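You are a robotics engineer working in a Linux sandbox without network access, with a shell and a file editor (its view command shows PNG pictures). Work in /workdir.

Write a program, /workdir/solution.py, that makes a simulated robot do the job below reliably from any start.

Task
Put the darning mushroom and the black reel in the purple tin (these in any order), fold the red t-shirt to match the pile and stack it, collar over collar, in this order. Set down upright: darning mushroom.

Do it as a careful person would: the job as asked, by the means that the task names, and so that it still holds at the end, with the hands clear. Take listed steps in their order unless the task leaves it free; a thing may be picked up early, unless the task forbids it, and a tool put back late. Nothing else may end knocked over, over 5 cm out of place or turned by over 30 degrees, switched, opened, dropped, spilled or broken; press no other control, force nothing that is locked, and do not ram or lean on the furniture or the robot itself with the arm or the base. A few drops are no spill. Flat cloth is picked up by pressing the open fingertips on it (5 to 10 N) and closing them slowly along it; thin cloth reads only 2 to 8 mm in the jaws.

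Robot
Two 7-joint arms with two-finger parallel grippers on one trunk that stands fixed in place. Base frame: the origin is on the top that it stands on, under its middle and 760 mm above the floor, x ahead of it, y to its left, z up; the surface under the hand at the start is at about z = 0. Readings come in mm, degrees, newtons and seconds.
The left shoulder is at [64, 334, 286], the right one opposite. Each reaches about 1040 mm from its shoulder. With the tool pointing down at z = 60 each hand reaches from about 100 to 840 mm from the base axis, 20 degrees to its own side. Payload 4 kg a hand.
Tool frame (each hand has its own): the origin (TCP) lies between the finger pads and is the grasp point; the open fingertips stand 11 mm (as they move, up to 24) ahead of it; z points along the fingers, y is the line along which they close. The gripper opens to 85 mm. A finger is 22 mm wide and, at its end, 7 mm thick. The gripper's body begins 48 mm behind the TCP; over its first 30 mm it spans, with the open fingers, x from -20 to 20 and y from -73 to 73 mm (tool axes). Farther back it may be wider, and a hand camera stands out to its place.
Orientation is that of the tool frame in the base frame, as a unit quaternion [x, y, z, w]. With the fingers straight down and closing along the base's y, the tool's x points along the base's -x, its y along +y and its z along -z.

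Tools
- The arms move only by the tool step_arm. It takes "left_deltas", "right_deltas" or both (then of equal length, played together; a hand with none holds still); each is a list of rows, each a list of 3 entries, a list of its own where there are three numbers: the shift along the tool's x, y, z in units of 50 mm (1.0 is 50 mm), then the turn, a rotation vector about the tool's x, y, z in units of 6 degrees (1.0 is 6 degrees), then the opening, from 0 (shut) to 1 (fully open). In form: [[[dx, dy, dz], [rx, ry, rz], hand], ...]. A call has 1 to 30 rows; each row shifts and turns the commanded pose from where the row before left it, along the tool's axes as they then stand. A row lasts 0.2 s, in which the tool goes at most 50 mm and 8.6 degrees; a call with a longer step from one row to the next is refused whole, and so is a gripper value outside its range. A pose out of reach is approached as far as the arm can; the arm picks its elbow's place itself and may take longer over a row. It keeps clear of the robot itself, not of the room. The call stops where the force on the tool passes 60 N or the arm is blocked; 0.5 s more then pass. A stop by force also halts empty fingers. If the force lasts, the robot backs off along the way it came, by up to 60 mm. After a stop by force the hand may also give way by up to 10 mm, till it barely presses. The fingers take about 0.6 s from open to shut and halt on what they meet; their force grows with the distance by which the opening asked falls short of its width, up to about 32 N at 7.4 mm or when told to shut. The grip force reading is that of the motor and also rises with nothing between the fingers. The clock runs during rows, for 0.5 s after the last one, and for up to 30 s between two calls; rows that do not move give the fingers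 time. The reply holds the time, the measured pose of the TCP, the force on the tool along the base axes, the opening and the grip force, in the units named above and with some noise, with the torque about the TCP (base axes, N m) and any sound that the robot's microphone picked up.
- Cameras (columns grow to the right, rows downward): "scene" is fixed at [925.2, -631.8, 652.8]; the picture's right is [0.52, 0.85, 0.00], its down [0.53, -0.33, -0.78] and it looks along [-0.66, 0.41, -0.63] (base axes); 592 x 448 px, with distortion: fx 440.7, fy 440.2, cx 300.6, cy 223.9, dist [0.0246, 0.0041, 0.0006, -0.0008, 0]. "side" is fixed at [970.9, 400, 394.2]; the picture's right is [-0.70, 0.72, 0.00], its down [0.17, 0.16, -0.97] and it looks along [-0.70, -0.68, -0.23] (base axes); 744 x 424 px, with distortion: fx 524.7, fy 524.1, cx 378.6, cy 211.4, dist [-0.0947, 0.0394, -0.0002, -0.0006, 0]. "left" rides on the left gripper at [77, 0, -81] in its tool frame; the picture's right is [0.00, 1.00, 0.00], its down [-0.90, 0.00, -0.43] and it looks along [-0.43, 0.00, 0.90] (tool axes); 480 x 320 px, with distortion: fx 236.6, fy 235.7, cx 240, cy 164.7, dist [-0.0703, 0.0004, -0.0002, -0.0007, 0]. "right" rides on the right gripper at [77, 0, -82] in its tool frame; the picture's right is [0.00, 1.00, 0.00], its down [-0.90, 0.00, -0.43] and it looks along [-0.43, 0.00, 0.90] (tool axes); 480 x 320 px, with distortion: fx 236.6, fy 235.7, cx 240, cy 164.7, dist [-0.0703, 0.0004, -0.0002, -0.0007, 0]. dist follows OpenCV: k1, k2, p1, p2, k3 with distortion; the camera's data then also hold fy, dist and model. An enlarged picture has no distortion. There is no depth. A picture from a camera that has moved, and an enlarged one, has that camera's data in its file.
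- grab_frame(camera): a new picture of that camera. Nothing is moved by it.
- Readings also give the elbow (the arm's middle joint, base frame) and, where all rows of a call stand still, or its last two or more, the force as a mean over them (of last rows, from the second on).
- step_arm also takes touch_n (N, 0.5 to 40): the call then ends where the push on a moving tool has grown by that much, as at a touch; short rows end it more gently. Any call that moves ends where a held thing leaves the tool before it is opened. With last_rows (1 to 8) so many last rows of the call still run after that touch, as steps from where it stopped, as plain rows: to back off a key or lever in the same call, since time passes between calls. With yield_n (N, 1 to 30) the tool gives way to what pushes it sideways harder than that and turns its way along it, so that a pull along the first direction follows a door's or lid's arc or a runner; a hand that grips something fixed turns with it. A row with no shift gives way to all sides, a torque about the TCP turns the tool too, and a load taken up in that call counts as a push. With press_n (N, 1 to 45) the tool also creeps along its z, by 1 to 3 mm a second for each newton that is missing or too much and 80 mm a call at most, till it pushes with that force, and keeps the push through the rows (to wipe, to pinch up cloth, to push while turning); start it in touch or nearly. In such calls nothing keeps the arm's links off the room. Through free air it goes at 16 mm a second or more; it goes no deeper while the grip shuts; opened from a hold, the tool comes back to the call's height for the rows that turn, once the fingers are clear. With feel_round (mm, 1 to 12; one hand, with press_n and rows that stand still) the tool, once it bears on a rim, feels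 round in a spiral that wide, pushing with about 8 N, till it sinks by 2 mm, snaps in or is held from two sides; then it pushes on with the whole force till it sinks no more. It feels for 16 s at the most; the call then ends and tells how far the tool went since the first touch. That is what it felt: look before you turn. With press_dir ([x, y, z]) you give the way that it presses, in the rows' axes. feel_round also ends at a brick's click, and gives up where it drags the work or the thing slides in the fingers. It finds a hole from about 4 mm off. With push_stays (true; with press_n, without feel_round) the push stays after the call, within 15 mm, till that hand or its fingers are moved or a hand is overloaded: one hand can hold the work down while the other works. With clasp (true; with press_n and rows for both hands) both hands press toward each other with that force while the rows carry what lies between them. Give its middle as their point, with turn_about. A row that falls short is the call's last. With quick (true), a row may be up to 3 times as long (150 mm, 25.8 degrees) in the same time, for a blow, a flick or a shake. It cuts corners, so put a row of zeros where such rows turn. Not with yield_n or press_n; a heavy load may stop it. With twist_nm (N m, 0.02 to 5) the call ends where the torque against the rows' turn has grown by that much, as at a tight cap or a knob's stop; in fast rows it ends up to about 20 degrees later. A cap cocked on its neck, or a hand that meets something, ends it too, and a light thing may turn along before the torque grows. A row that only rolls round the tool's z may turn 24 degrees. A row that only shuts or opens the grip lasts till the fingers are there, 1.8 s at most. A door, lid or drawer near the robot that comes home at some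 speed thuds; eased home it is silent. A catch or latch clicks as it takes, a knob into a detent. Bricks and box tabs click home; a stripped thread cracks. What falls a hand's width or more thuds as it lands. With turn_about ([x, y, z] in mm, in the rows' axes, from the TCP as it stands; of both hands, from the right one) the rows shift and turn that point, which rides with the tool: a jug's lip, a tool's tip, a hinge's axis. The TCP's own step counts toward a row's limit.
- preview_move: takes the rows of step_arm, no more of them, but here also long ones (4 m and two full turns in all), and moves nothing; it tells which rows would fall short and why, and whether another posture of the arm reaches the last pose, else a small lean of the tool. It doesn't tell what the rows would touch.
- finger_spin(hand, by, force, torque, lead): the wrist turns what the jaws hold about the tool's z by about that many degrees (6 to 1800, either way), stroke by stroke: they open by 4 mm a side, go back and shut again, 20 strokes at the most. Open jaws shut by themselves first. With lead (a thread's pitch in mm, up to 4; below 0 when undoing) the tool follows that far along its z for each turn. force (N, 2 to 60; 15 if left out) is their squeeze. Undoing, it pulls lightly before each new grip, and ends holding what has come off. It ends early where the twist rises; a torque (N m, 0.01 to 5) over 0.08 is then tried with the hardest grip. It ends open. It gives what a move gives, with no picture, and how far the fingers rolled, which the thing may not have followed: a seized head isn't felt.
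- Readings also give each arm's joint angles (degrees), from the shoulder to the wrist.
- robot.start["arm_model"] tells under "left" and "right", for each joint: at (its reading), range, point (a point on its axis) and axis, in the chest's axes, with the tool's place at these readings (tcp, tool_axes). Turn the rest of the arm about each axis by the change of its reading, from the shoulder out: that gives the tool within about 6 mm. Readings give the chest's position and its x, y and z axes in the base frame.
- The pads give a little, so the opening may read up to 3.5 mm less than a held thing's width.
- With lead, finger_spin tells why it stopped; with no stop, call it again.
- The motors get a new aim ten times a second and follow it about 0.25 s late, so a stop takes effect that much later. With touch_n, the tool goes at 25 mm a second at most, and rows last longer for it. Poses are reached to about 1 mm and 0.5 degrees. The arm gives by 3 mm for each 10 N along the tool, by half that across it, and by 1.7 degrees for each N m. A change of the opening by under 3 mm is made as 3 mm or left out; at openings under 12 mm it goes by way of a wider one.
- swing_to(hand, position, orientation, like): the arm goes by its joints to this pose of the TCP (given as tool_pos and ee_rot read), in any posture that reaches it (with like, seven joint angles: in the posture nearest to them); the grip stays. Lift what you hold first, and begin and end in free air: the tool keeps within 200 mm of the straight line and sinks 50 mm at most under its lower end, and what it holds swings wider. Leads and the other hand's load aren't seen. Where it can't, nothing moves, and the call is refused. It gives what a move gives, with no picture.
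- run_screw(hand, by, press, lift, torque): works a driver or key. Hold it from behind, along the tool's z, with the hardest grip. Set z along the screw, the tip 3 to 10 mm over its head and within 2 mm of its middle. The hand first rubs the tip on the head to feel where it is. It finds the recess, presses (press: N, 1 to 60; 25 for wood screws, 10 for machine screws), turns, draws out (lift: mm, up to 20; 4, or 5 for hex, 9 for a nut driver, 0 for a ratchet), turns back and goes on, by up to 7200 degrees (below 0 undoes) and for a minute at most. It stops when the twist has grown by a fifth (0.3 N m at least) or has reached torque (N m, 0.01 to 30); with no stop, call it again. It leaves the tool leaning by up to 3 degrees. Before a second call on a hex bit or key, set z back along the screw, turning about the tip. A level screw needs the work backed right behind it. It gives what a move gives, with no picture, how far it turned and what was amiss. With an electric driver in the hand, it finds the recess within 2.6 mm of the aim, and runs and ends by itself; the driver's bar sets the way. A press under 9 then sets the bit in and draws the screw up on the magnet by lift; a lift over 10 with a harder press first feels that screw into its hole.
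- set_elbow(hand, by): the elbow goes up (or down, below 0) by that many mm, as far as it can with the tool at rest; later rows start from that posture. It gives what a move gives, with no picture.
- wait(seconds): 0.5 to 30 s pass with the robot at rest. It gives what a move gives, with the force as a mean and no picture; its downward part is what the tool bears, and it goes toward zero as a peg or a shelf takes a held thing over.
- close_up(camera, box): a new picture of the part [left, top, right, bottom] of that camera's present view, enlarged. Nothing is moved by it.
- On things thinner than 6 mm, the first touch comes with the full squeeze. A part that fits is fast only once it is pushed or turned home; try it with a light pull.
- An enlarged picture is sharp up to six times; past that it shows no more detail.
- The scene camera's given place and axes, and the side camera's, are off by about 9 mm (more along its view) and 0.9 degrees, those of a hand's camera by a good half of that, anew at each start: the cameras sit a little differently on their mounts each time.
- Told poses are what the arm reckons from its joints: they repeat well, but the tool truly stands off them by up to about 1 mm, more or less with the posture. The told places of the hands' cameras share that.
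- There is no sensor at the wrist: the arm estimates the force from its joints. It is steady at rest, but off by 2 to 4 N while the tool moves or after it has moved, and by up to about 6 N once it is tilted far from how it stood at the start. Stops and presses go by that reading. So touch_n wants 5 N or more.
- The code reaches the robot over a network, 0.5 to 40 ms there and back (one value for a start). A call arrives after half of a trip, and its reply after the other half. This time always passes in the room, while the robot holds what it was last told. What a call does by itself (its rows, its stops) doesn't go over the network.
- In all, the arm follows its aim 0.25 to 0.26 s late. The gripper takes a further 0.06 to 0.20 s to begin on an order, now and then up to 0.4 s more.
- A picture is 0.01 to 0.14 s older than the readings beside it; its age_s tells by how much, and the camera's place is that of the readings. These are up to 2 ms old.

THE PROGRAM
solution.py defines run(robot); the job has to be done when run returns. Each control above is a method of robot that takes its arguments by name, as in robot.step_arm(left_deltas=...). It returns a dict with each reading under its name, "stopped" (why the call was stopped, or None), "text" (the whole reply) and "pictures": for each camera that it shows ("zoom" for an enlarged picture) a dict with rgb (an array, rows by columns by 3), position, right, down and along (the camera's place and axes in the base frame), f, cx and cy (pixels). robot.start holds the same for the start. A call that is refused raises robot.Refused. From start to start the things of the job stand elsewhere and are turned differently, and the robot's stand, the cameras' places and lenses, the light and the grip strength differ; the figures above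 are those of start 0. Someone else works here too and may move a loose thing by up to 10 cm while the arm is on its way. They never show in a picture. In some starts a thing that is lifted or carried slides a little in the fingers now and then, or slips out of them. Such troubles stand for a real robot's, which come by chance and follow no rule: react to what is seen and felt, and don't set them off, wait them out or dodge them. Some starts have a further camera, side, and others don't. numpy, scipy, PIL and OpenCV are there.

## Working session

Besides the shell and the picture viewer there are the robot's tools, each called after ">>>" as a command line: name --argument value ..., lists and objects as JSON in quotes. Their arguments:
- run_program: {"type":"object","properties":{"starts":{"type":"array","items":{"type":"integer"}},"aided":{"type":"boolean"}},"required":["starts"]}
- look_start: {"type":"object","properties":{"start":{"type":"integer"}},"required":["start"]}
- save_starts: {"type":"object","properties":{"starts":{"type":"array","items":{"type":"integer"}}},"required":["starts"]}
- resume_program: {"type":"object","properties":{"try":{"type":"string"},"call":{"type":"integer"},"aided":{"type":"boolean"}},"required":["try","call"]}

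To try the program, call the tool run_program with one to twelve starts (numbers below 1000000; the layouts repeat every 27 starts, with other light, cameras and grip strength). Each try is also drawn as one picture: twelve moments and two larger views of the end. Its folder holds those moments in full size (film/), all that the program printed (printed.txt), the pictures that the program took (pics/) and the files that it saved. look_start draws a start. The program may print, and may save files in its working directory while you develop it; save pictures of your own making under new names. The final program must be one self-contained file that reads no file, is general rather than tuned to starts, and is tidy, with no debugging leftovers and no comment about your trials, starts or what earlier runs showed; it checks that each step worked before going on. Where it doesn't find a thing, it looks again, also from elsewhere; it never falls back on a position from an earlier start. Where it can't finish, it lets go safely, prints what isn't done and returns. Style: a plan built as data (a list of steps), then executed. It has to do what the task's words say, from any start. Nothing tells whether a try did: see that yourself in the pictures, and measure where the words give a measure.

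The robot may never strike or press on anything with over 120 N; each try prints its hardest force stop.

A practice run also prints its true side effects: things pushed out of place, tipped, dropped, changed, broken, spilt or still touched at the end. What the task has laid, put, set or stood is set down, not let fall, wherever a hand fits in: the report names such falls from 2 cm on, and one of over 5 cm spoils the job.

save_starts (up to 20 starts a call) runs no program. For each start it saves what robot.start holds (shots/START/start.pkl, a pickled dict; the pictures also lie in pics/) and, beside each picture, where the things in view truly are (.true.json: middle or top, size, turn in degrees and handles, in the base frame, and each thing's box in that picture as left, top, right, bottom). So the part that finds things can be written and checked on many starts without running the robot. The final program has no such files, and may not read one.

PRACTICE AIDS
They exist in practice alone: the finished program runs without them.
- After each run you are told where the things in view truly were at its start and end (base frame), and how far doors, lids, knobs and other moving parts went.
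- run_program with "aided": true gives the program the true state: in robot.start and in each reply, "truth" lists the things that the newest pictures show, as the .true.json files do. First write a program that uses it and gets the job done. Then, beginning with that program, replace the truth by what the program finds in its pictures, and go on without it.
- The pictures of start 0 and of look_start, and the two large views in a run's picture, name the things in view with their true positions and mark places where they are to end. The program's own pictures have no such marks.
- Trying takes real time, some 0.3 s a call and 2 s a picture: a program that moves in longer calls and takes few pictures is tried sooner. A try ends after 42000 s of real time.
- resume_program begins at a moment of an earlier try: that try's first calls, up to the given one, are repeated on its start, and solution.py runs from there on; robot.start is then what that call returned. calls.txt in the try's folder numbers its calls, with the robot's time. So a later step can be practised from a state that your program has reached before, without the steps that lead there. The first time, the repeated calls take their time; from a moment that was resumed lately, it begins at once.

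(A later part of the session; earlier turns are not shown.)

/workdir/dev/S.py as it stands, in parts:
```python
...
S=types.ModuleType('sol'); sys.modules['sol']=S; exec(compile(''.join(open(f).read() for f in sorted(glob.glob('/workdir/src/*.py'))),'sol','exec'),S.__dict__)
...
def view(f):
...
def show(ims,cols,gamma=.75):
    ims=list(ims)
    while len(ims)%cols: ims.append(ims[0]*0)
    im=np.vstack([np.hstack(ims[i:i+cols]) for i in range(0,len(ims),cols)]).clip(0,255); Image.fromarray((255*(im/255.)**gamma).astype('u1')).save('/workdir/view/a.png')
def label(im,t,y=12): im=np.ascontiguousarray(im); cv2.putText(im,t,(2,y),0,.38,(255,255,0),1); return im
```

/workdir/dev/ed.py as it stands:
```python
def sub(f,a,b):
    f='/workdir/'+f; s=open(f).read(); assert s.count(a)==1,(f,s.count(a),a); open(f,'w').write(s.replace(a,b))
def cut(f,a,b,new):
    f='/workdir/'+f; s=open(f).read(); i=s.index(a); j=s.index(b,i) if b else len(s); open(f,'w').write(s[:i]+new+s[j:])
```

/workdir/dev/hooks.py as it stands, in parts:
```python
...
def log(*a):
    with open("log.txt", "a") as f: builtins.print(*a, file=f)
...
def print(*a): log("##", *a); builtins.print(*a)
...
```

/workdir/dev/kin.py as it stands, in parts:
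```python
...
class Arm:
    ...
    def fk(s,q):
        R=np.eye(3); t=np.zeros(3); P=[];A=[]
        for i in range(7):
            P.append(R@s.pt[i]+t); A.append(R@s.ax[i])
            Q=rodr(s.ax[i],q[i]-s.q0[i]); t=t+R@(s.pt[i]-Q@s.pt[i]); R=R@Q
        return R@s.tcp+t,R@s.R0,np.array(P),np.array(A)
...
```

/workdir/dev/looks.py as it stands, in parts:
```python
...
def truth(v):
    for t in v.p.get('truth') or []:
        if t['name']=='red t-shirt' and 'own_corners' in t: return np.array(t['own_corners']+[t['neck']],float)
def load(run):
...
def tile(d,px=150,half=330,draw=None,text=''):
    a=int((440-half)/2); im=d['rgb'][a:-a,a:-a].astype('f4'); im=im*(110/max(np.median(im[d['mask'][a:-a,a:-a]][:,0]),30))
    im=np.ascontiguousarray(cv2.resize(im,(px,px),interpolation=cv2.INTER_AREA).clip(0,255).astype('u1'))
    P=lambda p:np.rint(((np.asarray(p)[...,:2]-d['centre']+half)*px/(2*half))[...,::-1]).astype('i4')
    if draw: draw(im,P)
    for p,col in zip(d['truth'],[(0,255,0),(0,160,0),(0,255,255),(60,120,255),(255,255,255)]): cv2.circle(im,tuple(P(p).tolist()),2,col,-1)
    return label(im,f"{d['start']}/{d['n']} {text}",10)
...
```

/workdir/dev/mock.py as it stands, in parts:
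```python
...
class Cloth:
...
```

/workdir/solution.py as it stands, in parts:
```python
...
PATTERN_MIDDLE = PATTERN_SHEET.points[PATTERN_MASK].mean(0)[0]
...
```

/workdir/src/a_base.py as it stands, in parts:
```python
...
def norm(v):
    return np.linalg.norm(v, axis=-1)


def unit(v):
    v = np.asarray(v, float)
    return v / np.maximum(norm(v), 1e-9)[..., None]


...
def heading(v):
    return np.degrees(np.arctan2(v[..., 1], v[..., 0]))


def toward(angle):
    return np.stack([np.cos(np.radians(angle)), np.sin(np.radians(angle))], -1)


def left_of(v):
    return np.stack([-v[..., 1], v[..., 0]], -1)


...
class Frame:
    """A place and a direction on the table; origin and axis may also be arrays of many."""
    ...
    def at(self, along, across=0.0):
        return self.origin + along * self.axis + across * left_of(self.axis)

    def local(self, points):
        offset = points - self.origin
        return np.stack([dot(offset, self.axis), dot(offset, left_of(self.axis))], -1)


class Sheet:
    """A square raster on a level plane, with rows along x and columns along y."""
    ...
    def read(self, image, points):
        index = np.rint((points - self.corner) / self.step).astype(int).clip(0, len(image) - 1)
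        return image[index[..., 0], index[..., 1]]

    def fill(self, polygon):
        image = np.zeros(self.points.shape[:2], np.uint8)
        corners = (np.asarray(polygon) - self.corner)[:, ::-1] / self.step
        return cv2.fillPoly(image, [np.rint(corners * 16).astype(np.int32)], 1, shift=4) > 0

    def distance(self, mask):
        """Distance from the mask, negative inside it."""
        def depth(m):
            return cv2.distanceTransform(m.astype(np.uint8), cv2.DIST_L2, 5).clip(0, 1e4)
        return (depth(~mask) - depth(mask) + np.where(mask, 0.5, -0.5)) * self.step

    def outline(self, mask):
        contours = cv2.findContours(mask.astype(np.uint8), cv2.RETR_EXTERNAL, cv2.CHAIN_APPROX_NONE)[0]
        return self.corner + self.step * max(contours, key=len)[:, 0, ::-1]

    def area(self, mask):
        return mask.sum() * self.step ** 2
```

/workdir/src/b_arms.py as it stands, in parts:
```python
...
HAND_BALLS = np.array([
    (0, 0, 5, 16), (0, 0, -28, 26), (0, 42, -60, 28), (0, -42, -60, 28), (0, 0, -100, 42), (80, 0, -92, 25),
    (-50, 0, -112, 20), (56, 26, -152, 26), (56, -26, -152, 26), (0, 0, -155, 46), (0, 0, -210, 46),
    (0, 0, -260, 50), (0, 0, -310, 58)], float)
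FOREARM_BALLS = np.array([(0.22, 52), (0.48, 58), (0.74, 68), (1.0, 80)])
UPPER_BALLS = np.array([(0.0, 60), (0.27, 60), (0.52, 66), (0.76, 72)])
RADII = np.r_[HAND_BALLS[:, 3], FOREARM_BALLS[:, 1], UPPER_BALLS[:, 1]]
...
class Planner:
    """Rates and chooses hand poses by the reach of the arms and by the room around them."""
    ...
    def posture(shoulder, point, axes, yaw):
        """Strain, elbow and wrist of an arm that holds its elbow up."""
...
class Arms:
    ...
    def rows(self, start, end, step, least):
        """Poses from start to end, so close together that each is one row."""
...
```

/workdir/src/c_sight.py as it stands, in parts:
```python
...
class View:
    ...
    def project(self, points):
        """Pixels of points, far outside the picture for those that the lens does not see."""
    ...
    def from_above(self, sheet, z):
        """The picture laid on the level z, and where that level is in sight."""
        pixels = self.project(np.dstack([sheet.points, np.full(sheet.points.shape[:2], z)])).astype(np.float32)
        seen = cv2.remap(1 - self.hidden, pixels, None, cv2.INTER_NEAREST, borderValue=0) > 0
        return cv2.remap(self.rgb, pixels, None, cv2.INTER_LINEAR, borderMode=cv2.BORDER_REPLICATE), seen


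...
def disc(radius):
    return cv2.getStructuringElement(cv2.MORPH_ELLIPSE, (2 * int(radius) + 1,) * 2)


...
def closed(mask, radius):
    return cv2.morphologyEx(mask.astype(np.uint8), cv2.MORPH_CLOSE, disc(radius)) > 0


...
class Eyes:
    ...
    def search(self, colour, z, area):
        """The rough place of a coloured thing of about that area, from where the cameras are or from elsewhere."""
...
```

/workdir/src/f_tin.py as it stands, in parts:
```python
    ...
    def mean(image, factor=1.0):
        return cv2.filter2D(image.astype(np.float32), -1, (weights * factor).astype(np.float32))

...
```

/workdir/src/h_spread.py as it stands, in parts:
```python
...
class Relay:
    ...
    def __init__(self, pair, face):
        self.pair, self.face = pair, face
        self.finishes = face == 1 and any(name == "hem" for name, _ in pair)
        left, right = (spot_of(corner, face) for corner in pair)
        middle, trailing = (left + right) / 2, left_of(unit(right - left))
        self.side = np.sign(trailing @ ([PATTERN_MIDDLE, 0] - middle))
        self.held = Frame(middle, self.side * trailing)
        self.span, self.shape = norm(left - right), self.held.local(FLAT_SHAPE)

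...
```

View /workdir/view/a.png

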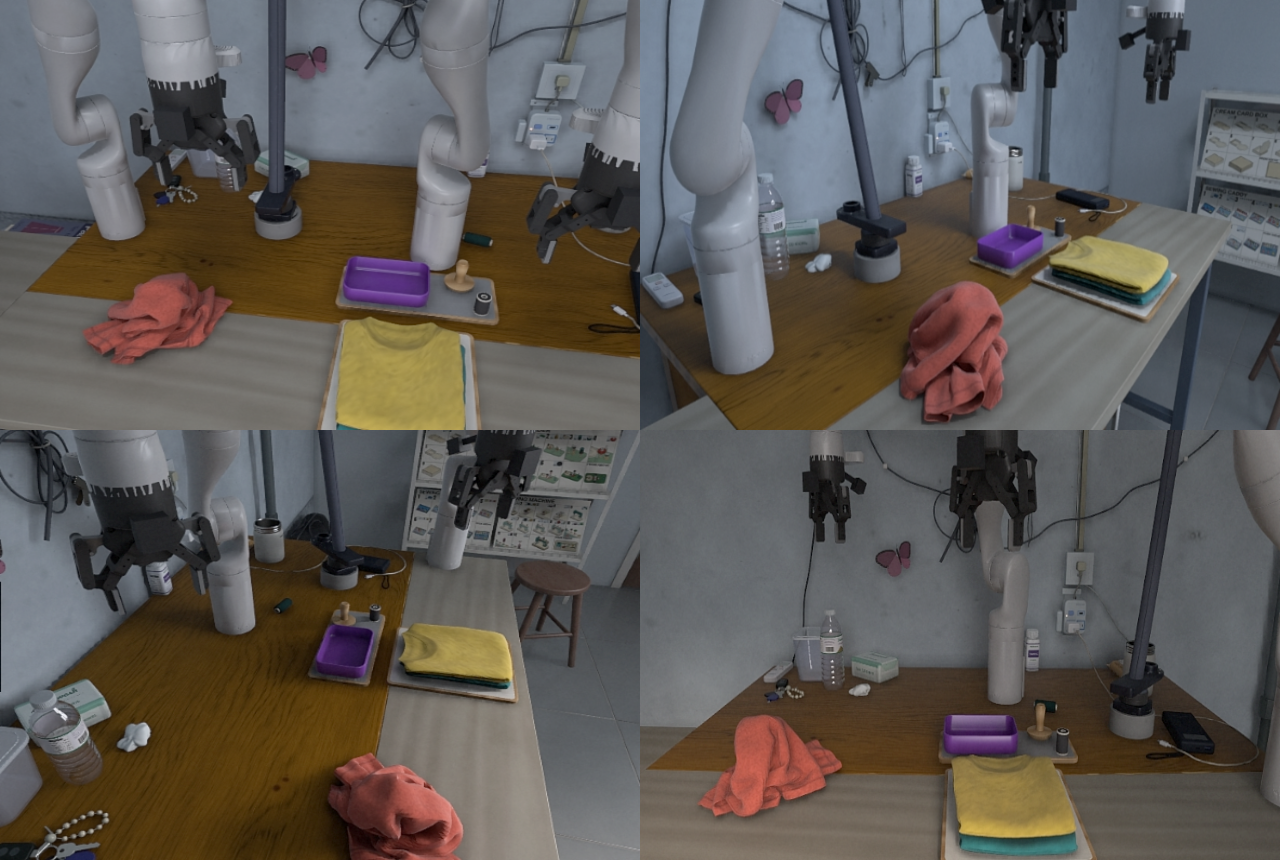

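```bash
cd /workdir; cat > dev/short.py <<'E'
import sys,re; sys.path.insert(0,'/workdir/dev')
from S import *
from kin import Arm
np.set_printoptions(precision=0,suppress=True,linewidth=200)
for r in sorted(glob.glob(f'/workdir/runs/{sys.argv[1]}_start*')):
    st=int(r.split('start')[1]); s=pickle.load(open(f'/workdir/shots/{st%27}/start.pkl','rb')); P=S.Planner(s); A={h:Arm(s,h) for h in S.HANDS}
    q={h:np.array(s[h+'_joint angles']) for h in S.HANDS}; last=None; seen=0
    for l in open(r+'/log.txt'):
        if l.startswith('  .'):
            for m in re.finditer(r'([lr]) \[([-\d ]+)\].*?j\[([-\d ]+)\]',l): q[{'l':'left','r':'right'}[m[1]]]=np.array(m[3].split(),float)
            line=l
        elif 'would meet' in l:
            B={}; drift={}
            for h in S.HANDS:
                x,X,Pt,_=A[h].fk(np.radians(q[h])); sh=P.shoulder[h]; el=Pt[3]; wr=x-310*X[:,2]
                B[h]=np.r_[x+S.HAND_BALLS[:,:3]@X.T, wr+S.FOREARM_BALLS[:,:1]*(el-wr), sh+S.UPPER_BALLS[:,:1]*(el-sh)]
                drift[h]=S.norm(P.posture(sh,x+24*X[:,2],X,0)[1]-el)
            key=np.r_[B['left'][0],B['right'][0]]
            if last is not None and np.abs(key-last).max()<40: continue
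            last=key; R=S.norm(B['left'][:,None]-B['right'])-S.RADII[:,None]-S.RADII; i=np.unravel_index(R.argmin(),R.shape)
            h='left' if 'left hand' in l else 'right'
            col=[(np.hypot((S.norm(B[h][:17,:2]-c)-rad).clip(0),(B[h][:17,2]-top).clip(0))-S.RADII[:17]) for c,rad,top in P.columns]
            print(st,line.split()[1],line.split()[2],h,'ARM ' if 'other arm' in l else 'BODY',re.search(r'short by ([\d.]+) mm and ([\d.]+)',l).groups(),'gap',int(R.min()),tuple(map(int,i)),'cols',[(int(c.min()),int(c.argmin())) for c in col],'drift',[int(d) for d in drift.values()],'L',B['left'][0],'R',B['right'][0])
E
python3 dev/short.py 011
```

```text
1 carry t=142.5 left BODY ('6.0', '5.0') gap 131 (3, 18) cols [(270, 16), (158, 3), (168, 0), (-60, 15)] drift [167, 6] L [-13. -85. 317.] R [ 287. -430.  317.]
1 pinch t=324.5 left ARM  ('8.0', '1.0') gap -21 (12, 20) cols [(267, 15), (216, 6), (130, 3), (108, 12)] drift [341, 59] L [210. -28. 169.] R [480.  74. 188.]
1 look t=326.5 left ARM  ('4.0', '0.0') gap -13 (12, 16) cols [(271, 16), (205, 6), (154, 3), (109, 12)] drift [316, 80] L [217. -47. 200.] R [482.  11. 227.]
1 look t=332.5 left ARM  ('8.0', '0.0') gap -19 (12, 16) cols [(278, 16), (179, 6), (226, 0), (65, 14)] drift [19, 103] L [221. -87. 300.] R [ 515. -228.  334.]
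2 look t=106.6 left ARM  ('27.0', '0.0') gap -9 (12, 18) cols [(274, 16), (49, 11), (262, 16), (26, 16)] drift [8, 56] L [ 267. -417.  108.] R [ 331. -603.  441.]
5 carry t=168.9 left BODY ('9.0', '7.0') gap 140 (5, 18) cols [(273, 16), (153, 5), (165, 0), (-33, 14)] drift [86, 66] L [  6. -66. 316.] R [ 291. -416.  317.]
5 recover t=173.7 left BODY ('5.0', '0.0') gap 154 (8, 17) cols [(270, 16), (145, 8), (-13, 1), (-59, 15)] drift [154, 60] L [ 10. -67.  68.] R [ 293. -418.   62.]
5 carry t=514.4 left BODY ('8.0', '7.0') gap 149 (3, 18) cols [(271, 16), (153, 3), (166, 0), (-52, 15)] drift [135, 96] L [-13. -87. 315.] R [ 291. -434.  317.]
6 approach t=36.3 right BODY ('14.0', '4.0') gap 25 (17, 6) cols [(22, 0), (273, 16), (275, 2), (73, 16)] drift [30, 13] L [414. 471. 307.] R [144. 359. 176.]
6 approach t=44.9 right ARM  ('10.0', '7.0') gap -3 (0, 6) cols [(183, 0), (270, 16), (307, 0), (154, 16)] drift [5, 15] L [300. 176. 416.] R [278. 209. 284.]
6 approach t=51.0 left ARM  ('12.0', '6.0') gap -6 (2, 13) cols [(208, 3), (466, 2), (377, 0), (235, 14)] drift [17, 16] L [285. 181. 414.] R [212. 305. 217.]
6 approach t=65.9 right ARM  ('6.0', '7.0') gap 6 (0, 13) cols [(98, 3), (274, 16), (332, 6), (203, 16)] drift [28, 56] L [322. 189. 428.] R [231. 361. 177.]
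6 carry t=203.7 left BODY ('8.0', '8.0') gap -6 (2, 19) cols [(270, 16), (105, 0), (361, 2), (-65, 15)] drift [139, 416] L [ -15. -273.  449.] R [ 202. -496.  450.]
6 look t=208.7 left BODY ('7.0', '1.0') gap -31 (7, 20) cols [(270, 16), (99, 0), (333, 2), (-68, 15)] drift [181, 90] L [  23. -243.  442.] R [ 218. -451.  430.]
6 pinch t=212.4 left BODY ('43.0', '5.0') gap -20 (5, 20) cols [(270, 16), (99, 0), (328, 2), (-68, 15)] drift [181, 15] L [  24. -236.  440.] R [ 219. -465.  378.]
6 pinch t=216.8 left BODY ('43.0', '5.0') gap 2 (5, 20) cols [(270, 16), (95, 0), (326, 2), (-68, 15)] drift [183, 9] L [  19. -239.  436.] R [ 212. -487.  337.]
8 pinch t=243.4 right ARM  ('7.0', '1.0') gap -23 (7, 19) cols [(700, 16), (273, 16), (549, 16), (477, 16)] drift [4, 53] L [ 265. -361.  173.] R [ 730. -331.  174.]
```

```bash
cd /workdir; cat > /tmp/face0.py <<'E'
import sys; sys.path.insert(0,'/workdir/dev')
from S import *
from looks import truth
ims=[];rows=[]
for n in sorted(glob.glob('/workdir/runs/011_start*/p*_face_z*.note')):
    N=pickle.load(open(n,'rb')); v=view(n[:-5]+'.pkl'); T=truth(v)
    if T is None: continue
    hem=T[:2,:2].mean(0); ax=T[4,:2]-hem
    if S.norm(ax)<370 or S.norm(T[0,:2]-T[1,:2])<250: continue
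    fr=S.Frame(T[4,:2],S.unit(ax)); u,w=np.meshgrid(np.arange(30,-150,-1.),np.arange(110,-110,-1.),indexing='ij')
    P=np.dstack([fr.at(u[...,None],w[...,None]),np.full(u.shape,5.)]); im=cv2.remap(v.rgb,v.project(P).astype('f4'),None,cv2.INTER_LINEAR)
    im=im*(150/np.median(im[60:120,60:160,0])); rows.append((N['face'],label(im.clip(0,255).astype('u1'),f"{v.name[:7]} {N['face']}")))
rows.sort(key=lambda r:r[0]); print(len(rows)); show([r[1] for r in rows],8,1.1)
E
python3 /tmp/face0.py
```

```text
24
```

View /workdir/view/a.png

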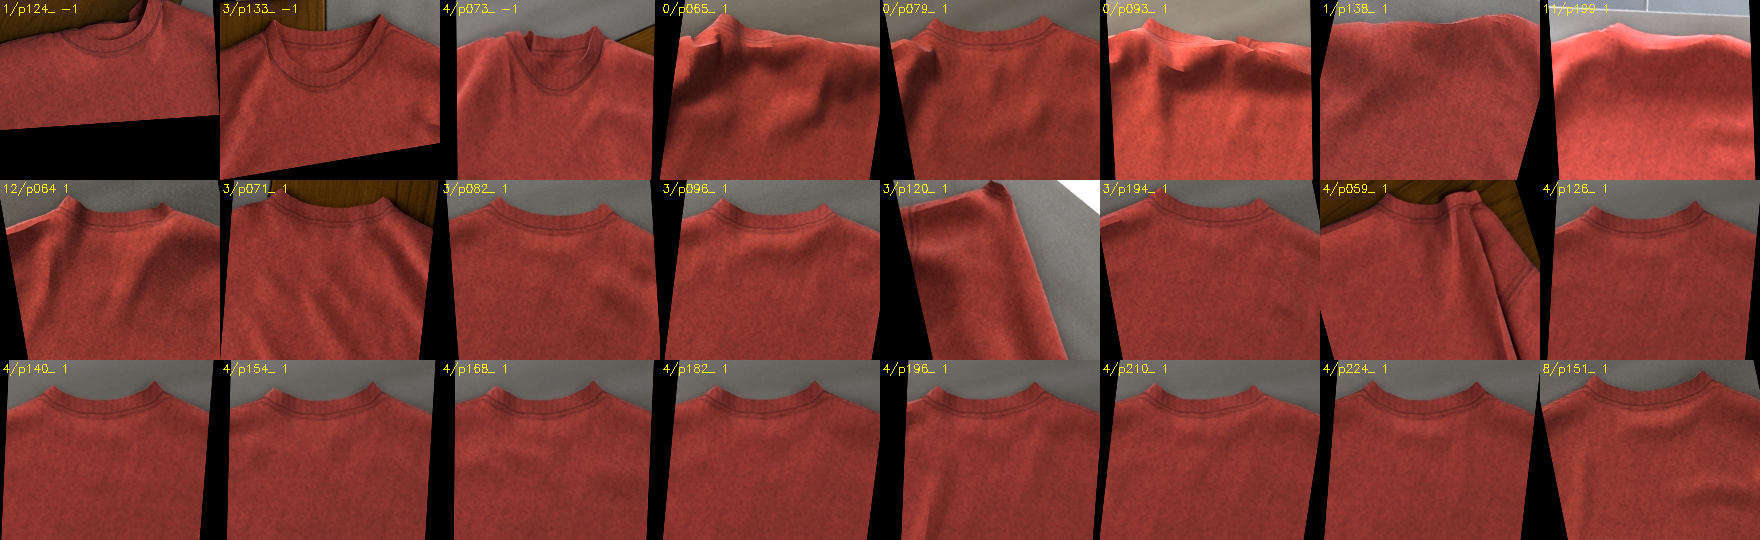

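```bash
cd /workdir; cat > /tmp/face1.py <<'E'
import sys; sys.path.insert(0,'/workdir/dev')
from S import *
from looks import truth
def neckline(view,neck,colour=S.is_red,z=5):
    """neck: Frame at the back's neck centre"""
    sheet=S.Sheet(neck.at(-35),110,1.0)
    rgb,seen=view.from_above(sheet,z)
    light=np.log(rgb.sum(-1)+9.)
    inside=sheet.distance(colour(rgb)&seen)<-24
    lines=(cv2.GaussianBlur(light,(0,0),4)-cv2.GaussianBlur(light,(0,0),1.2)).clip(-.04,.04)*inside
    patch=S.Sheet((0,0),70,1.); best=[]
    loc=S.Frame(np.zeros(2),neck.axis).local(patch.points)
    for radius in (42,50,60,72):
        off=loc-[radius,0]; ang=S.heading(-off)
        arc=np.abs(S.norm(off)-radius)<1.5
        parts=[(arc&(np.abs(ang-a)<17)).astype('f4') for a in (-36,0,36)]
        sc=np.min([cv2.filter2D(lines,-1,p/p.sum()) for p in parts],0)
        sc[S.norm(sheet.points-neck.at(-50))>42]=0
        best.append(sc.max())
    return max(best)*1000,lines
if __name__=='__main__':
  ims=[]
  for n in sorted(glob.glob('/workdir/runs/011_start*/p*_face_z*.note')):
    N=pickle.load(open(n,'rb')); v=view(n[:-5]+'.pkl'); T=truth(v)
    if T is None: continue
    hem=T[:2,:2].mean(0); ax=T[4,:2]-hem
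    if S.norm(ax)<370 or S.norm(T[0,:2]-T[1,:2])<250: continue
    s,l=neckline(v,S.Frame(T[4,:2],S.unit(ax))); ims.append((N['face'],label(np.dstack([128-l*3000]*3).astype('u1'),f"{v.name[:7]} {N['face']} {s:.0f}")))
  ims.sort(key=lambda r:r[0]); show([i[1] for i in ims],8,1)
  for f in sorted(glob.glob('/workdir/runs/011_start*/p00*_pile_z*.pkl')):
    v=view(f); t=v.T.get('folded yellow t-shirt')
    if t: ax=S.toward(t['yaw']+90); print(v.name,round(neckline(v,S.Frame(np.array(t['centre'][:2])+100*ax,ax),S.is_yellow,51)[0]),end='; ')
E
python3 /tmp/face1.py
```

```text
0/p003_pile_zleft 5; 1/p003_pile_zleft 38; 11/p004_pile_zleft 40; 12/p003_pile_zleft 38; 2/p003_pile_zright 39; 3/p003_pile_zleft 39; 4/p003_pile_zleft 38; 5/p003_pile_zright 39; 6/p003_pile_zright 39; 7/p003_pile_zright 2; 8/p003_pile_zleft 39; 9/p003_pile_zleft 39; 
```

View /workdir/view/a.png

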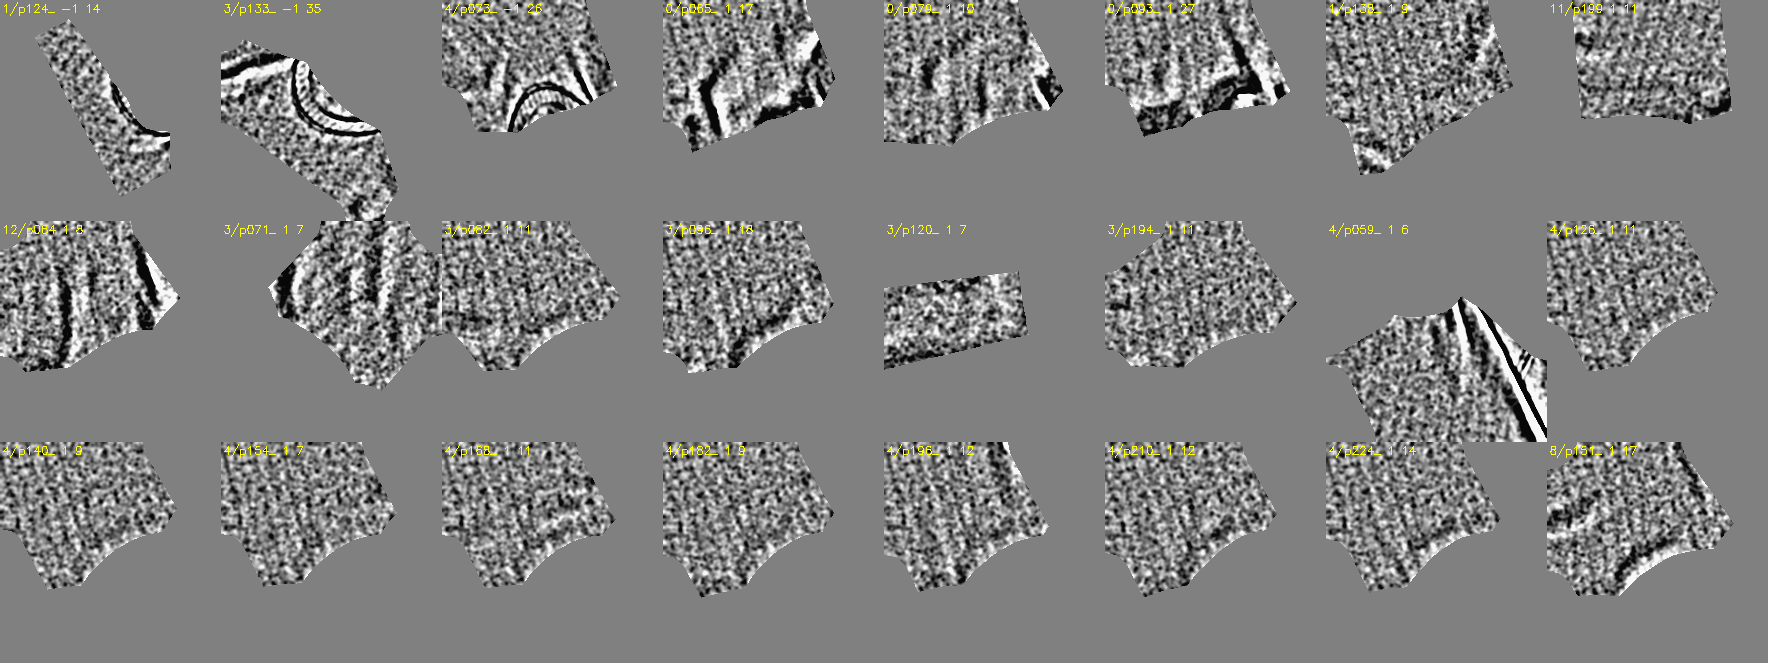

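```bash
cd /workdir; cat > /tmp/face2.py <<'E'
import sys; sys.path.insert(0,'/workdir/dev')
from S import *
from looks import truth
from scipy import ndimage
import itertools
def neckline(view,neck,colour=S.is_red,z=5):
    sheet=S.Sheet(neck.at(-35),130,1.0)
    rgb,seen=view.from_above(sheet,z)
    light=cv2.GaussianBlur(np.log(rgb.sum(-1)+9.),(0,0),1.1)
    inside=sheet.distance(ndimage.binary_fill_holes(S.closed(colour(rgb),3))&seen)<-22
    def sample(image,offset): return cv2.remap(image,(sheet.points+offset-sheet.corner)[...,::-1].astype('f4'),None,cv2.INTER_LINEAR,borderMode=cv2.BORDER_REPLICATE)
    pieces={}
    for angle in (-50,-25,0,25,50):
        normal=S.toward(S.heading(-neck.axis)+angle)
        smooth=np.mean([sample(light,k*S.left_of(normal)) for k in np.arange(-9,10,1.5)],0)
        valley=(np.minimum(sample(smooth,5*normal),sample(smooth,-5*normal))-smooth)*inside
        pieces[angle]=normal,ndimage.maximum_filter(valley,7)
    near=S.norm(sheet.points-neck.at(-50))<42
    best=max(np.sort([sample(v,r*(n+neck.axis)) for n,v in pieces.values()],0)[1][near].max() for r in (38,46,55,66))
    return best*1000,np.max([v for n,v in pieces.values()],0)
if __name__=='__main__':
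  ims=[]
  for n in sorted(glob.glob('/workdir/runs/011_start*/p*_face_z*.note')):
    N=pickle.load(open(n,'rb')); v=view(n[:-5]+'.pkl'); T=truth(v)
    if T is None: continue
    hem=T[:2,:2].mean(0); ax=T[4,:2]-hem
    if S.norm(ax)<370 or S.norm(T[0,:2]-T[1,:2])<250: continue
    s,l=neckline(v,S.Frame(T[4,:2],S.unit(ax))); ims.append((N['face'],round(s),v.name[:7]))
  ims.sort(key=lambda r:r[0]); print(ims); out=[]
  for f in sorted(glob.glob('/workdir/runs/011_start*/p00*_pile_z*.pkl')):
    v=view(f); t=v.T.get('folded yellow t-shirt')
    if t:
        ax=S.toward(t['yaw']+90); print(v.name,[round(neckline(v,S.Frame(np.array(t['centre'][:2])+100*a,a),S.is_yellow,51)[0]) for a in (ax,-ax)],end='; '); out.append(label(cv2.resize(v.rgb,(240,160)).clip(0,255).astype('u1'),v.name))
  show(out,6)
E
python3 /tmp/face2.py
```

```text
[(-1, 86, '1/p124_'), (-1, 139, '3/p133_'), (-1, 99, '4/p073_'), (1, 24, '0/p065_'), (1, 27, '0/p079_'), (1, 23, '0/p093_'), (1, 21, '1/p138_'), (1, 23, '11/p199'), (1, 30, '12/p064'), (1, 29, '3/p071_'), (1, 22, '3/p082_'), (1, 36, '3/p096_'), (1, 18, '3/p120_'), (1, 22, '3/p194_'), (1, 18, '4/p059_'), (1, 22, '4/p126_'), (1, 19, '4/p140_'), (1, 15, '4/p154_'), (1, 30, '4/p168_'), (1, 19, '4/p182_'), (1, 23, '4/p196_'), (1, 35, '4/p210_'), (1, 20, '4/p224_'), (1, 40, '8/p151_')]
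0/p003_pile_zleft [170, 17]; 1/p003_pile_zleft [106, 20]; 11/p004_pile_zleft [174, 18]; 12/p003_pile_zleft [223, 20]; 2/p003_pile_zright [207, 24]; 3/p003_pile_zleft [191, 20]; 4/p003_pile_zleft [105, 17]; 5/p003_pile_zright [106, 22]; 6/p003_pile_zright [229, 20]; 7/p003_pile_zright [342, 20]; 8/p003_pile_zleft [206, 19]; 9/p003_pile_zleft [176, 21]; 
```

```bash
cd /workdir; cat > dev/classes.py <<'E'
import sys; sys.path.insert(0,'/workdir/dev')
from looks import *
def cloth(d): return S.Cloth(S.Sheet(d['centre'],440,2.),d['mask'])
def classify(d):
    """kind, frame, mirror from the truth; truth 0,1 hem; 2,3 cuffs (0-3 and 1-2 or 0-2, 1-3 same side)"""
    T=d['truth'][:,:2]; D=lambda a,b:S.norm(T[a]-T[b]); hem=T[:2].mean(0); cuff=T[2:4].mean(0)
    if D(0,1)>250 and S.norm(T[4]-hem)>375 and D(2,3)>300: ax=S.unit(T[4]-hem); return 'flat',S.Frame(T[4]-423*ax,ax),1
    if D(2,3)>420 and D(0,1)>235 and S.norm(cuff-hem)>190:
        ax=S.left_of(S.unit(T[2]-T[3])); ax*=np.sign(ax@(cuff-hem)); return 'tee',S.Frame(cuff-325*ax,ax),1
    for h,c in ((0,2),(1,3),(0,3),(1,2)):
        if D(h,c)>440 and D(2,3)>370 and D(0,1)>200 and cloth(d).spread>.55:
            line=S.unit(T[c]-T[h]); m=np.sign(S.left_of(line)@(T[5-c]-T[h])); return 'diag',S.Frame((T[h]+T[c])/2,line),m
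    return 'other',None,1
if __name__=='__main__':
    L=load(sys.argv[1]); ims={k:np.zeros((700,640,3),'u1') for k in ('flat','tee','diag')}; org={'flat':(-100,-320),'tee':(-100,-320),'diag':(-350,-200)}
    for k,im in ims.items():
        for g in range(-400,700,50):
            cv2.line(im,(g-org[k][1],0),(g-org[k][1],700),(90,90,90) if g==0 else (40,40,40)); cv2.line(im,(0,g-org[k][0]),(640,g-org[k][0]),(90,90,90) if g==0 else (40,40,40))
    rng=np.random.default_rng(0); cnt={}
    for d in L:
        k,fr,m=classify(d); cnt.setdefault(k,[]).append(f"{d['start']}/{d['n']}")
        if fr is None: continue
        P=lambda p:np.rint((fr.local(p)*[1,m]-org[k])[...,::-1]).astype('i4')
        cv2.polylines(ims[k],[P(cloth(d).outline)],True,rng.integers(70,220,3).tolist(),1)
        for p,col in zip(P(d['truth'][:,:2]),[(0,255,0)]*2+[(0,255,255)]*2+[(255,255,255)]): cv2.circle(ims[k],tuple(p.tolist()),3,col,-1)
    print({k:(len(v),' '.join(v)) for k,v in cnt.items() if k!='other'}); show(ims.values(),3,1)
E
python3 dev/classes.py 011
```

```text
{'tee': (44, '0/36 0/50 1/39 1/64 1/70 1/102 3/45 3/56 3/146 3/153 3/172 3/182 4/97 4/111 5/37 5/51 5/77 5/90 5/98 5/128 5/138 5/148 5/168 5/181 6/66 6/74 7/37 8/108 8/122 8/136 8/196 8/207 8/220 8/231 9/45 9/55 9/69 9/96 9/104 9/116 9/125 11/184 12/37 12/51'), 'flat': (24, '0/64 0/78 0/92 1/137 1/151 3/70 3/81 3/95 3/109 3/132 3/193 4/58 4/72 4/125 4/139 4/153 4/167 4/181 4/195 4/209 4/223 8/150 8/164 12/63'), 'diag': (5, '1/123 8/47 8/58 11/198 12/76')}
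```

View /workdir/view/a.png

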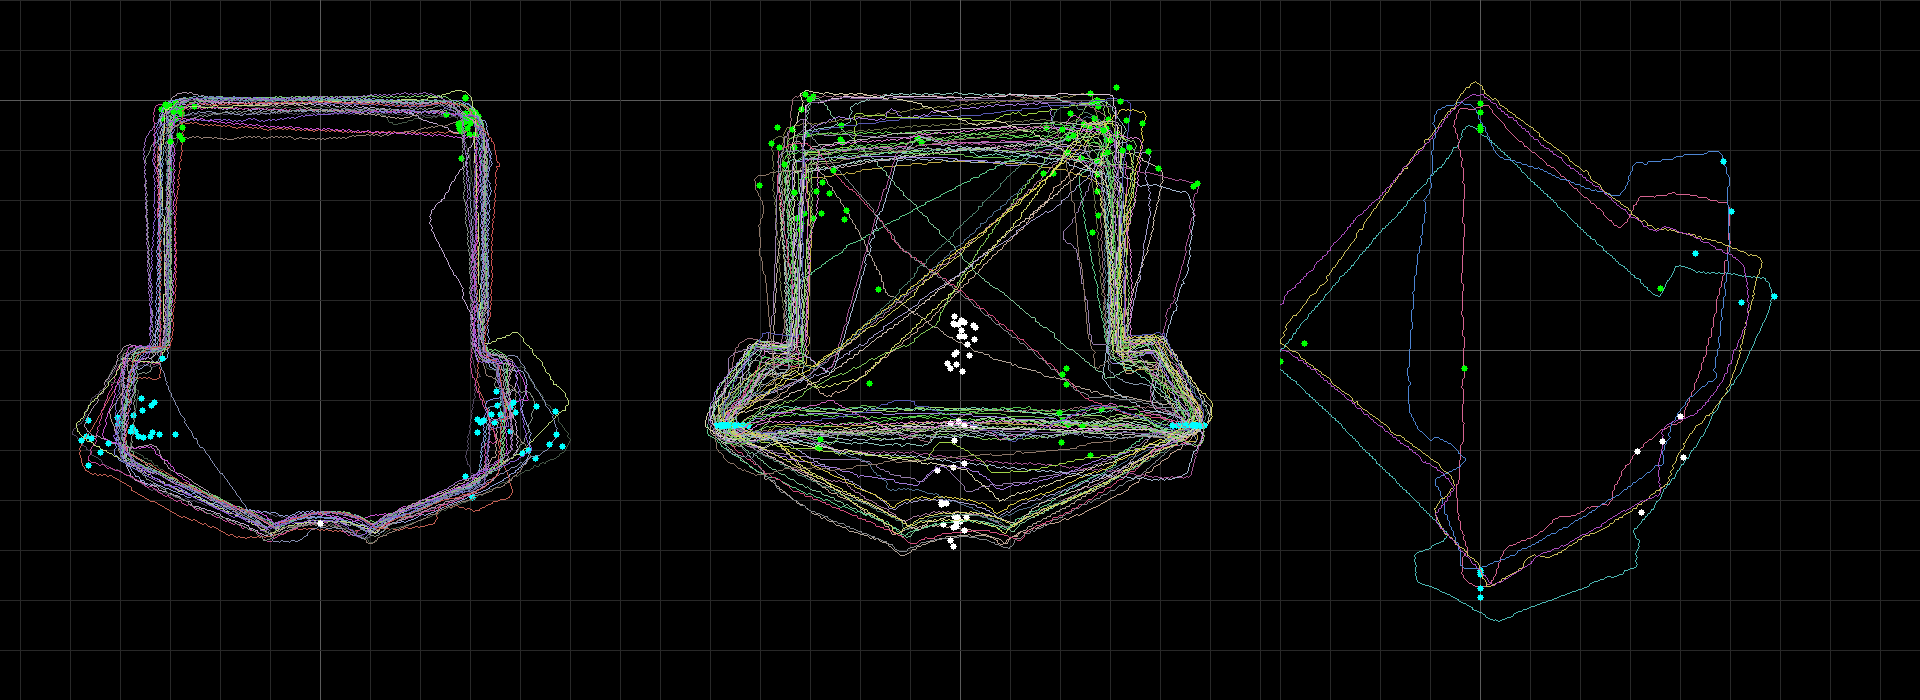

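```bash
cd /workdir; cat > src/d_shirt.py <<'E'
# ---------------------------------------------------------------- the shirt

def mirrored(half):
    half = np.array(half, float)
    return np.r_[half, half[::-1] * [1, -1]]


# Landmarks of one half of the flat shirt: along it from the hem, and across from its middle.
HEM, ARMPIT, CUFF_FOOT, CUFF_TOP = (0, 158), (266, 160), (256, 200), (335, 248)
SHOULDER, NECK, NAPE = (392, 165), (440, 54), (423, 0)
PATTERN = mirrored([HEM, ARMPIT, CUFF_FOOT, CUFF_TOP, SHOULDER, NECK, (426, 28), NAPE])
TUCKED_PATTERN = mirrored([(22, 150), (266, 154), (266, 182), (355, 186), (384, 160), (434, 54), (420, 28)])
PATTERN_SHEET = Sheet((200, 0), 520, 2.0)
SHIRT_AREA = PATTERN_SHEET.area(PATTERN_SHEET.fill(PATTERN))
SHIRT_MIDDLE = np.array([230.0, 0.0])
CORNERS = {(name, side): np.array(place, float) * [1, side]
           for name, place in (("hem", HEM), ("cuff", CUFF_TOP)) for side in (1, -1)}
CORNER_INWARD = {(name, side): unit(way) * [1, side]
                 for name, way in (("hem", (1, -1)), ("cuff", (-0.1, -1))) for side in (1, -1)}


class Lie:
    """A way for the shirt to lie: flat, or with all that is beyond a fold turned in, and its sleeves out or tucked."""

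    def __init__(self, fold=None, side=1):
        sheet, self.folded = PATTERN_SHEET, fold is not None
        beyond = np.full(sheet.points.shape[:2], -np.inf)
        if self.folded:
            start, end = np.array(fold, float)
            beyond = Frame(start, unit(end - start)).local(sheet.points * [1, side])[..., 1]
        most, least = sheet.fill(PATTERN) & (beyond < 10), sheet.fill(TUCKED_PATTERN) & (beyond < -10)
        self.errors = np.maximum(sheet.distance(most), -sheet.distance(least)).clip(0, 30)
        self.middle = sheet.points[most].mean(0)
        self.corners = [corner for corner, place in CORNERS.items() if sheet.read(beyond, place) < 45]

    def misfit(self, frame, points):
        return PATTERN_SHEET.read(self.errors, frame.local(points)).mean(-1) + 0.5 * self.folded


SHOULDER_FOLDS = [((along, 200), (along, -200)) for along in (320, 350, 385)]
SLANTING_FOLDS = [((0, -150), (325, 225)), ((0, -150), (190, 160)), ((0, 165), (430, 95))]
LIES = [Lie()] + [Lie(fold) for fold in SHOULDER_FOLDS] + [Lie(fold, side) for fold in SLANTING_FOLDS for side in (1, -1)]


@dataclass
class Tip:
    """A place on the cloth's outline; `share` is how much of the ground around it is cloth."""
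    point: np.ndarray
    inward: np.ndarray
    share: float = 0.25


class Cloth:
    """The shirt as seen from above."""

    def __init__(self, sheet, mask):
        self.sheet, self.mask = sheet, mask
        self.points = sheet.points[mask]
        self.centre = self.points.mean(0)
        self.outline = sheet.outline(mask)
        self.spread = sheet.area(mask) / SHIRT_AREA
        self.distances = sheet.distance(mask)

    def distance(self, points):
        return self.sheet.read(self.distances, points)

    def tip_at(self, point, radius=35.0):
        around = self.points[norm(self.points - point) < radius]
        return Tip(point, unit(around.mean(0) - point), len(around) * self.sheet.step ** 2 / (np.pi * radius ** 2))

    def tips(self):
        """The corners of the outline, the sharpest first."""
        around = disc(35 / self.sheet.step).astype(np.float32)
        share = self.sheet.read(cv2.filter2D(self.mask.astype(np.float32), -1, around / around.sum()), self.outline)
        tips = []
        for index in np.argsort(share):
            if (share[index] < 0.45 or not tips) and all(norm(self.outline[index] - tip.point) > 45 for tip in tips):
                tips.append(self.tip_at(self.outline[index]))
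        return tips

    def fit(self, lie):
        """The misfit and the frame with which that lie explains the outline best."""
        points = self.outline[::max(1, len(self.outline) // 140)]

        def misfit(middle, angle):
            return lie.misfit(Frame(Frame(middle[..., None, :], toward(angle)).at(*-lie.middle), toward(angle)), points)

        middles = self.centre + list(itertools.product(np.arange(-24.0, 25, 8), repeat=2))
        angles = np.arange(0.0, 360, 5)
        costs = np.array([misfit(middles, angle) for angle in angles])
        guesses = [np.r_[middles[costs[k].argmin()], angles[k]] for k in np.argsort(costs.min(1))[:2]]
        best = min((optimize.minimize(lambda p: misfit(p[:2], p[2]), guess, method="Nelder-Mead", options={
            "initial_simplex": guess + np.r_[np.zeros((1, 3)), np.diag([6.0, 6.0, 2.0])], "xatol": 0.3, "fatol": 1e-2})
            for guess in guesses), key=lambda fit: fit.fun)
        return best.fun, Frame(Frame(best.x[:2], toward(best.x[2])).at(*-lie.middle), toward(best.x[2]))

    def recognise(self):
        """The lie that explains the outline best and its frame, or None for both."""
        fits = [(*self.fit(lie), lie) for lie in LIES] if self.spread > 0.5 else []
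        misfit, frame, lie = min(fits, key=lambda fit: fit[0], default=(np.inf, None, None))
        self.misfit = misfit
        return (lie, frame) if misfit < 5 else (None, None)

    def corners(self, lie, frame):
        """The tips that lie where the shirt has its corners."""
        found, tips = {}, self.tips()
        for corner in lie.corners:
            place, inward = frame.at(*CORNERS[corner]), frame.at(*CORNER_INWARD[corner]) - frame.origin
            near = [tip for tip in tips if norm(tip.point - place) < 62 and tip.inward @ inward > 0.5]
            if near:
                found[corner] = min(near, key=lambda tip: norm(tip.point - place) + 200 * tip.share)
        return found


def neckline(view, nape, z, colour):
    """How clearly a close view shows the seam of a front neckline behind this frame, which points out of the neck."""
    sheet = Sheet(nape.at(-35), 130, 1.0)
    rgb, seen = view.from_above(sheet, z)
    light = cv2.GaussianBlur(np.log(rgb.sum(-1) + 9), (0, 0), 1.1)
    inside = sheet.distance(ndimage.binary_fill_holes(closed(colour(rgb), 3)) & seen) < -22

    def shifted(image, by):
        return cv2.warpAffine(image, np.c_[np.eye(2), -by[::-1]], image.shape, borderMode=cv2.BORDER_REPLICATE)

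    normals, seams = toward(heading(-nape.axis) + np.arange(-50, 51, 25)), []
    for normal in normals:
        smooth = np.mean([shifted(light, along * left_of(normal)) for along in np.arange(-9, 10, 1.5)], 0)
        seam = np.minimum(shifted(smooth, 5 * normal), shifted(smooth, -5 * normal)) - smooth
        seams.append(ndimage.maximum_filter(seam * inside, 7))
    near = norm(sheet.points - nape.at(-50)) < 42
    arcs = ([shifted(seam, radius * (normal + nape.axis)) for seam, normal in zip(seams, normals)]
            for radius in (38, 46, 55, 66))
    return max(np.sort(arc, 0)[1][near].max() for arc in arcs)


E
python3 - <<'E'
import sys; sys.path.insert(0,'/workdir/dev')
from ed import *
sub('src/h_spread.py','[PATTERN_MIDDLE, 0] - middle','SHIRT_MIDDLE - middle')
E
cat > dev/t_rec.py <<'E'
import sys,time; sys.path.insert(0,'/workdir/dev')
from classes import *
L=load(sys.argv[1]); tiles=[]; t0=time.time(); n=0
for d in L:
    c=cloth(d)
    if c.spread<.42: continue
    lie,fr=c.recognise(); n+=1; T=d['truth'][:,:2]
    cs=c.corners(lie,fr) if lie else {}
    err={k:S.norm(T[(0,1) if k[0]=='hem' else (2,3),]-t.point).min() for k,t in cs.items()}
    def draw(im,P):
        if lie:
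            cv2.polylines(im,[P(np.array([fr.at(*p) for p in S.PATTERN]))],True,(200,200,0),1)
            for k,t in cs.items(): cv2.circle(im,tuple(P(t.point).tolist()),5,(0,255,0) if err[k]<50 else (255,0,255),1)
    tiles.append((c.misfit,tile(d,140,draw=draw,text=f"{c.spread:.2f} {c.misfit:.1f} {S.LIES.index(lie) if lie else ''}")))
tiles.sort(key=lambda t:t[0]); print(n,(time.time()-t0)/n); show([t[1] for t in tiles],13,.8)
E
python3 dev/t_rec.py 011
```

```text
104 0.4099643138738779
```

View /workdir/view/a.png

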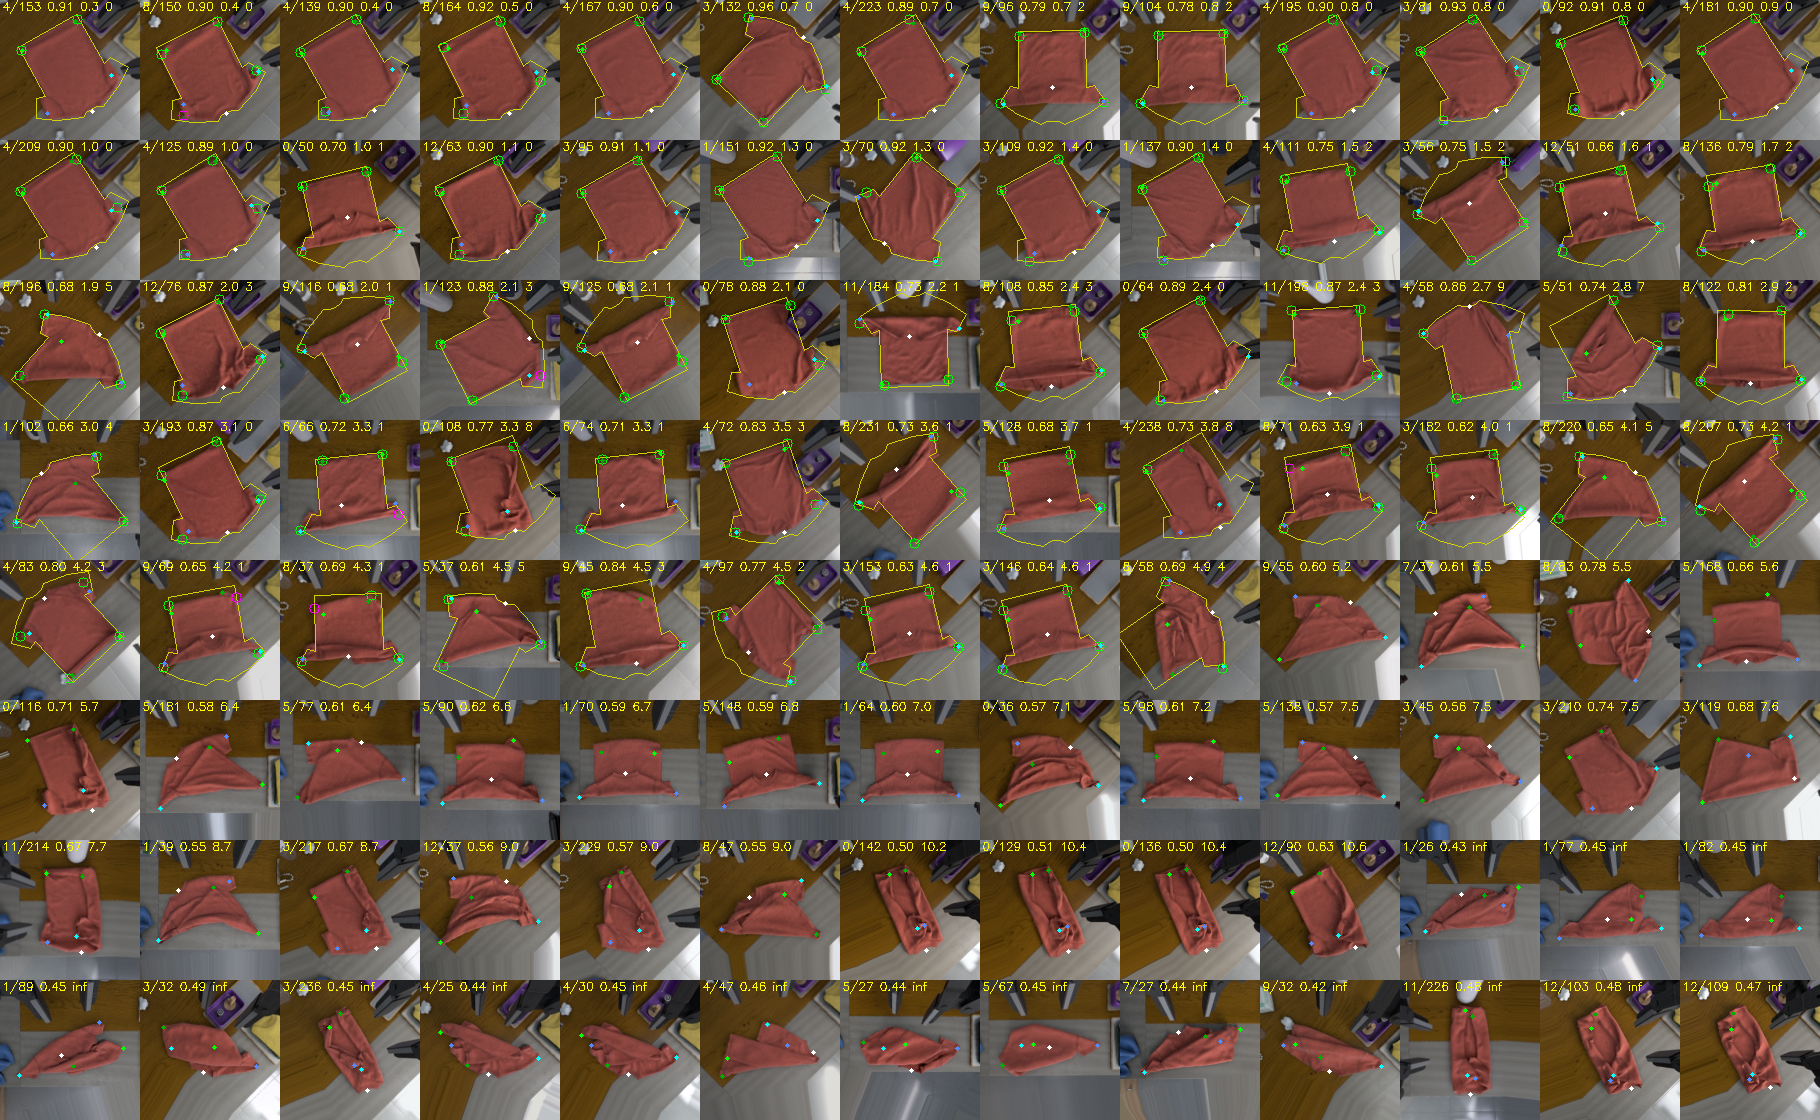

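```bash
cd /workdir; sed -i 's/if misfit < 5 else/if misfit < 9.5 else/' src/d_shirt.py; sed -i 's/show(\[t\[1\] for t in tiles\],13,.8)/show([t[1] for t in tiles if float(os.environ.get("LO",0))<t[0]<float(os.environ.get("HI",99))],13,.8)/' dev/t_rec.py; LO=5 HI=10 python3 dev/t_rec.py 011
```

```text
104 0.422058479144023
```

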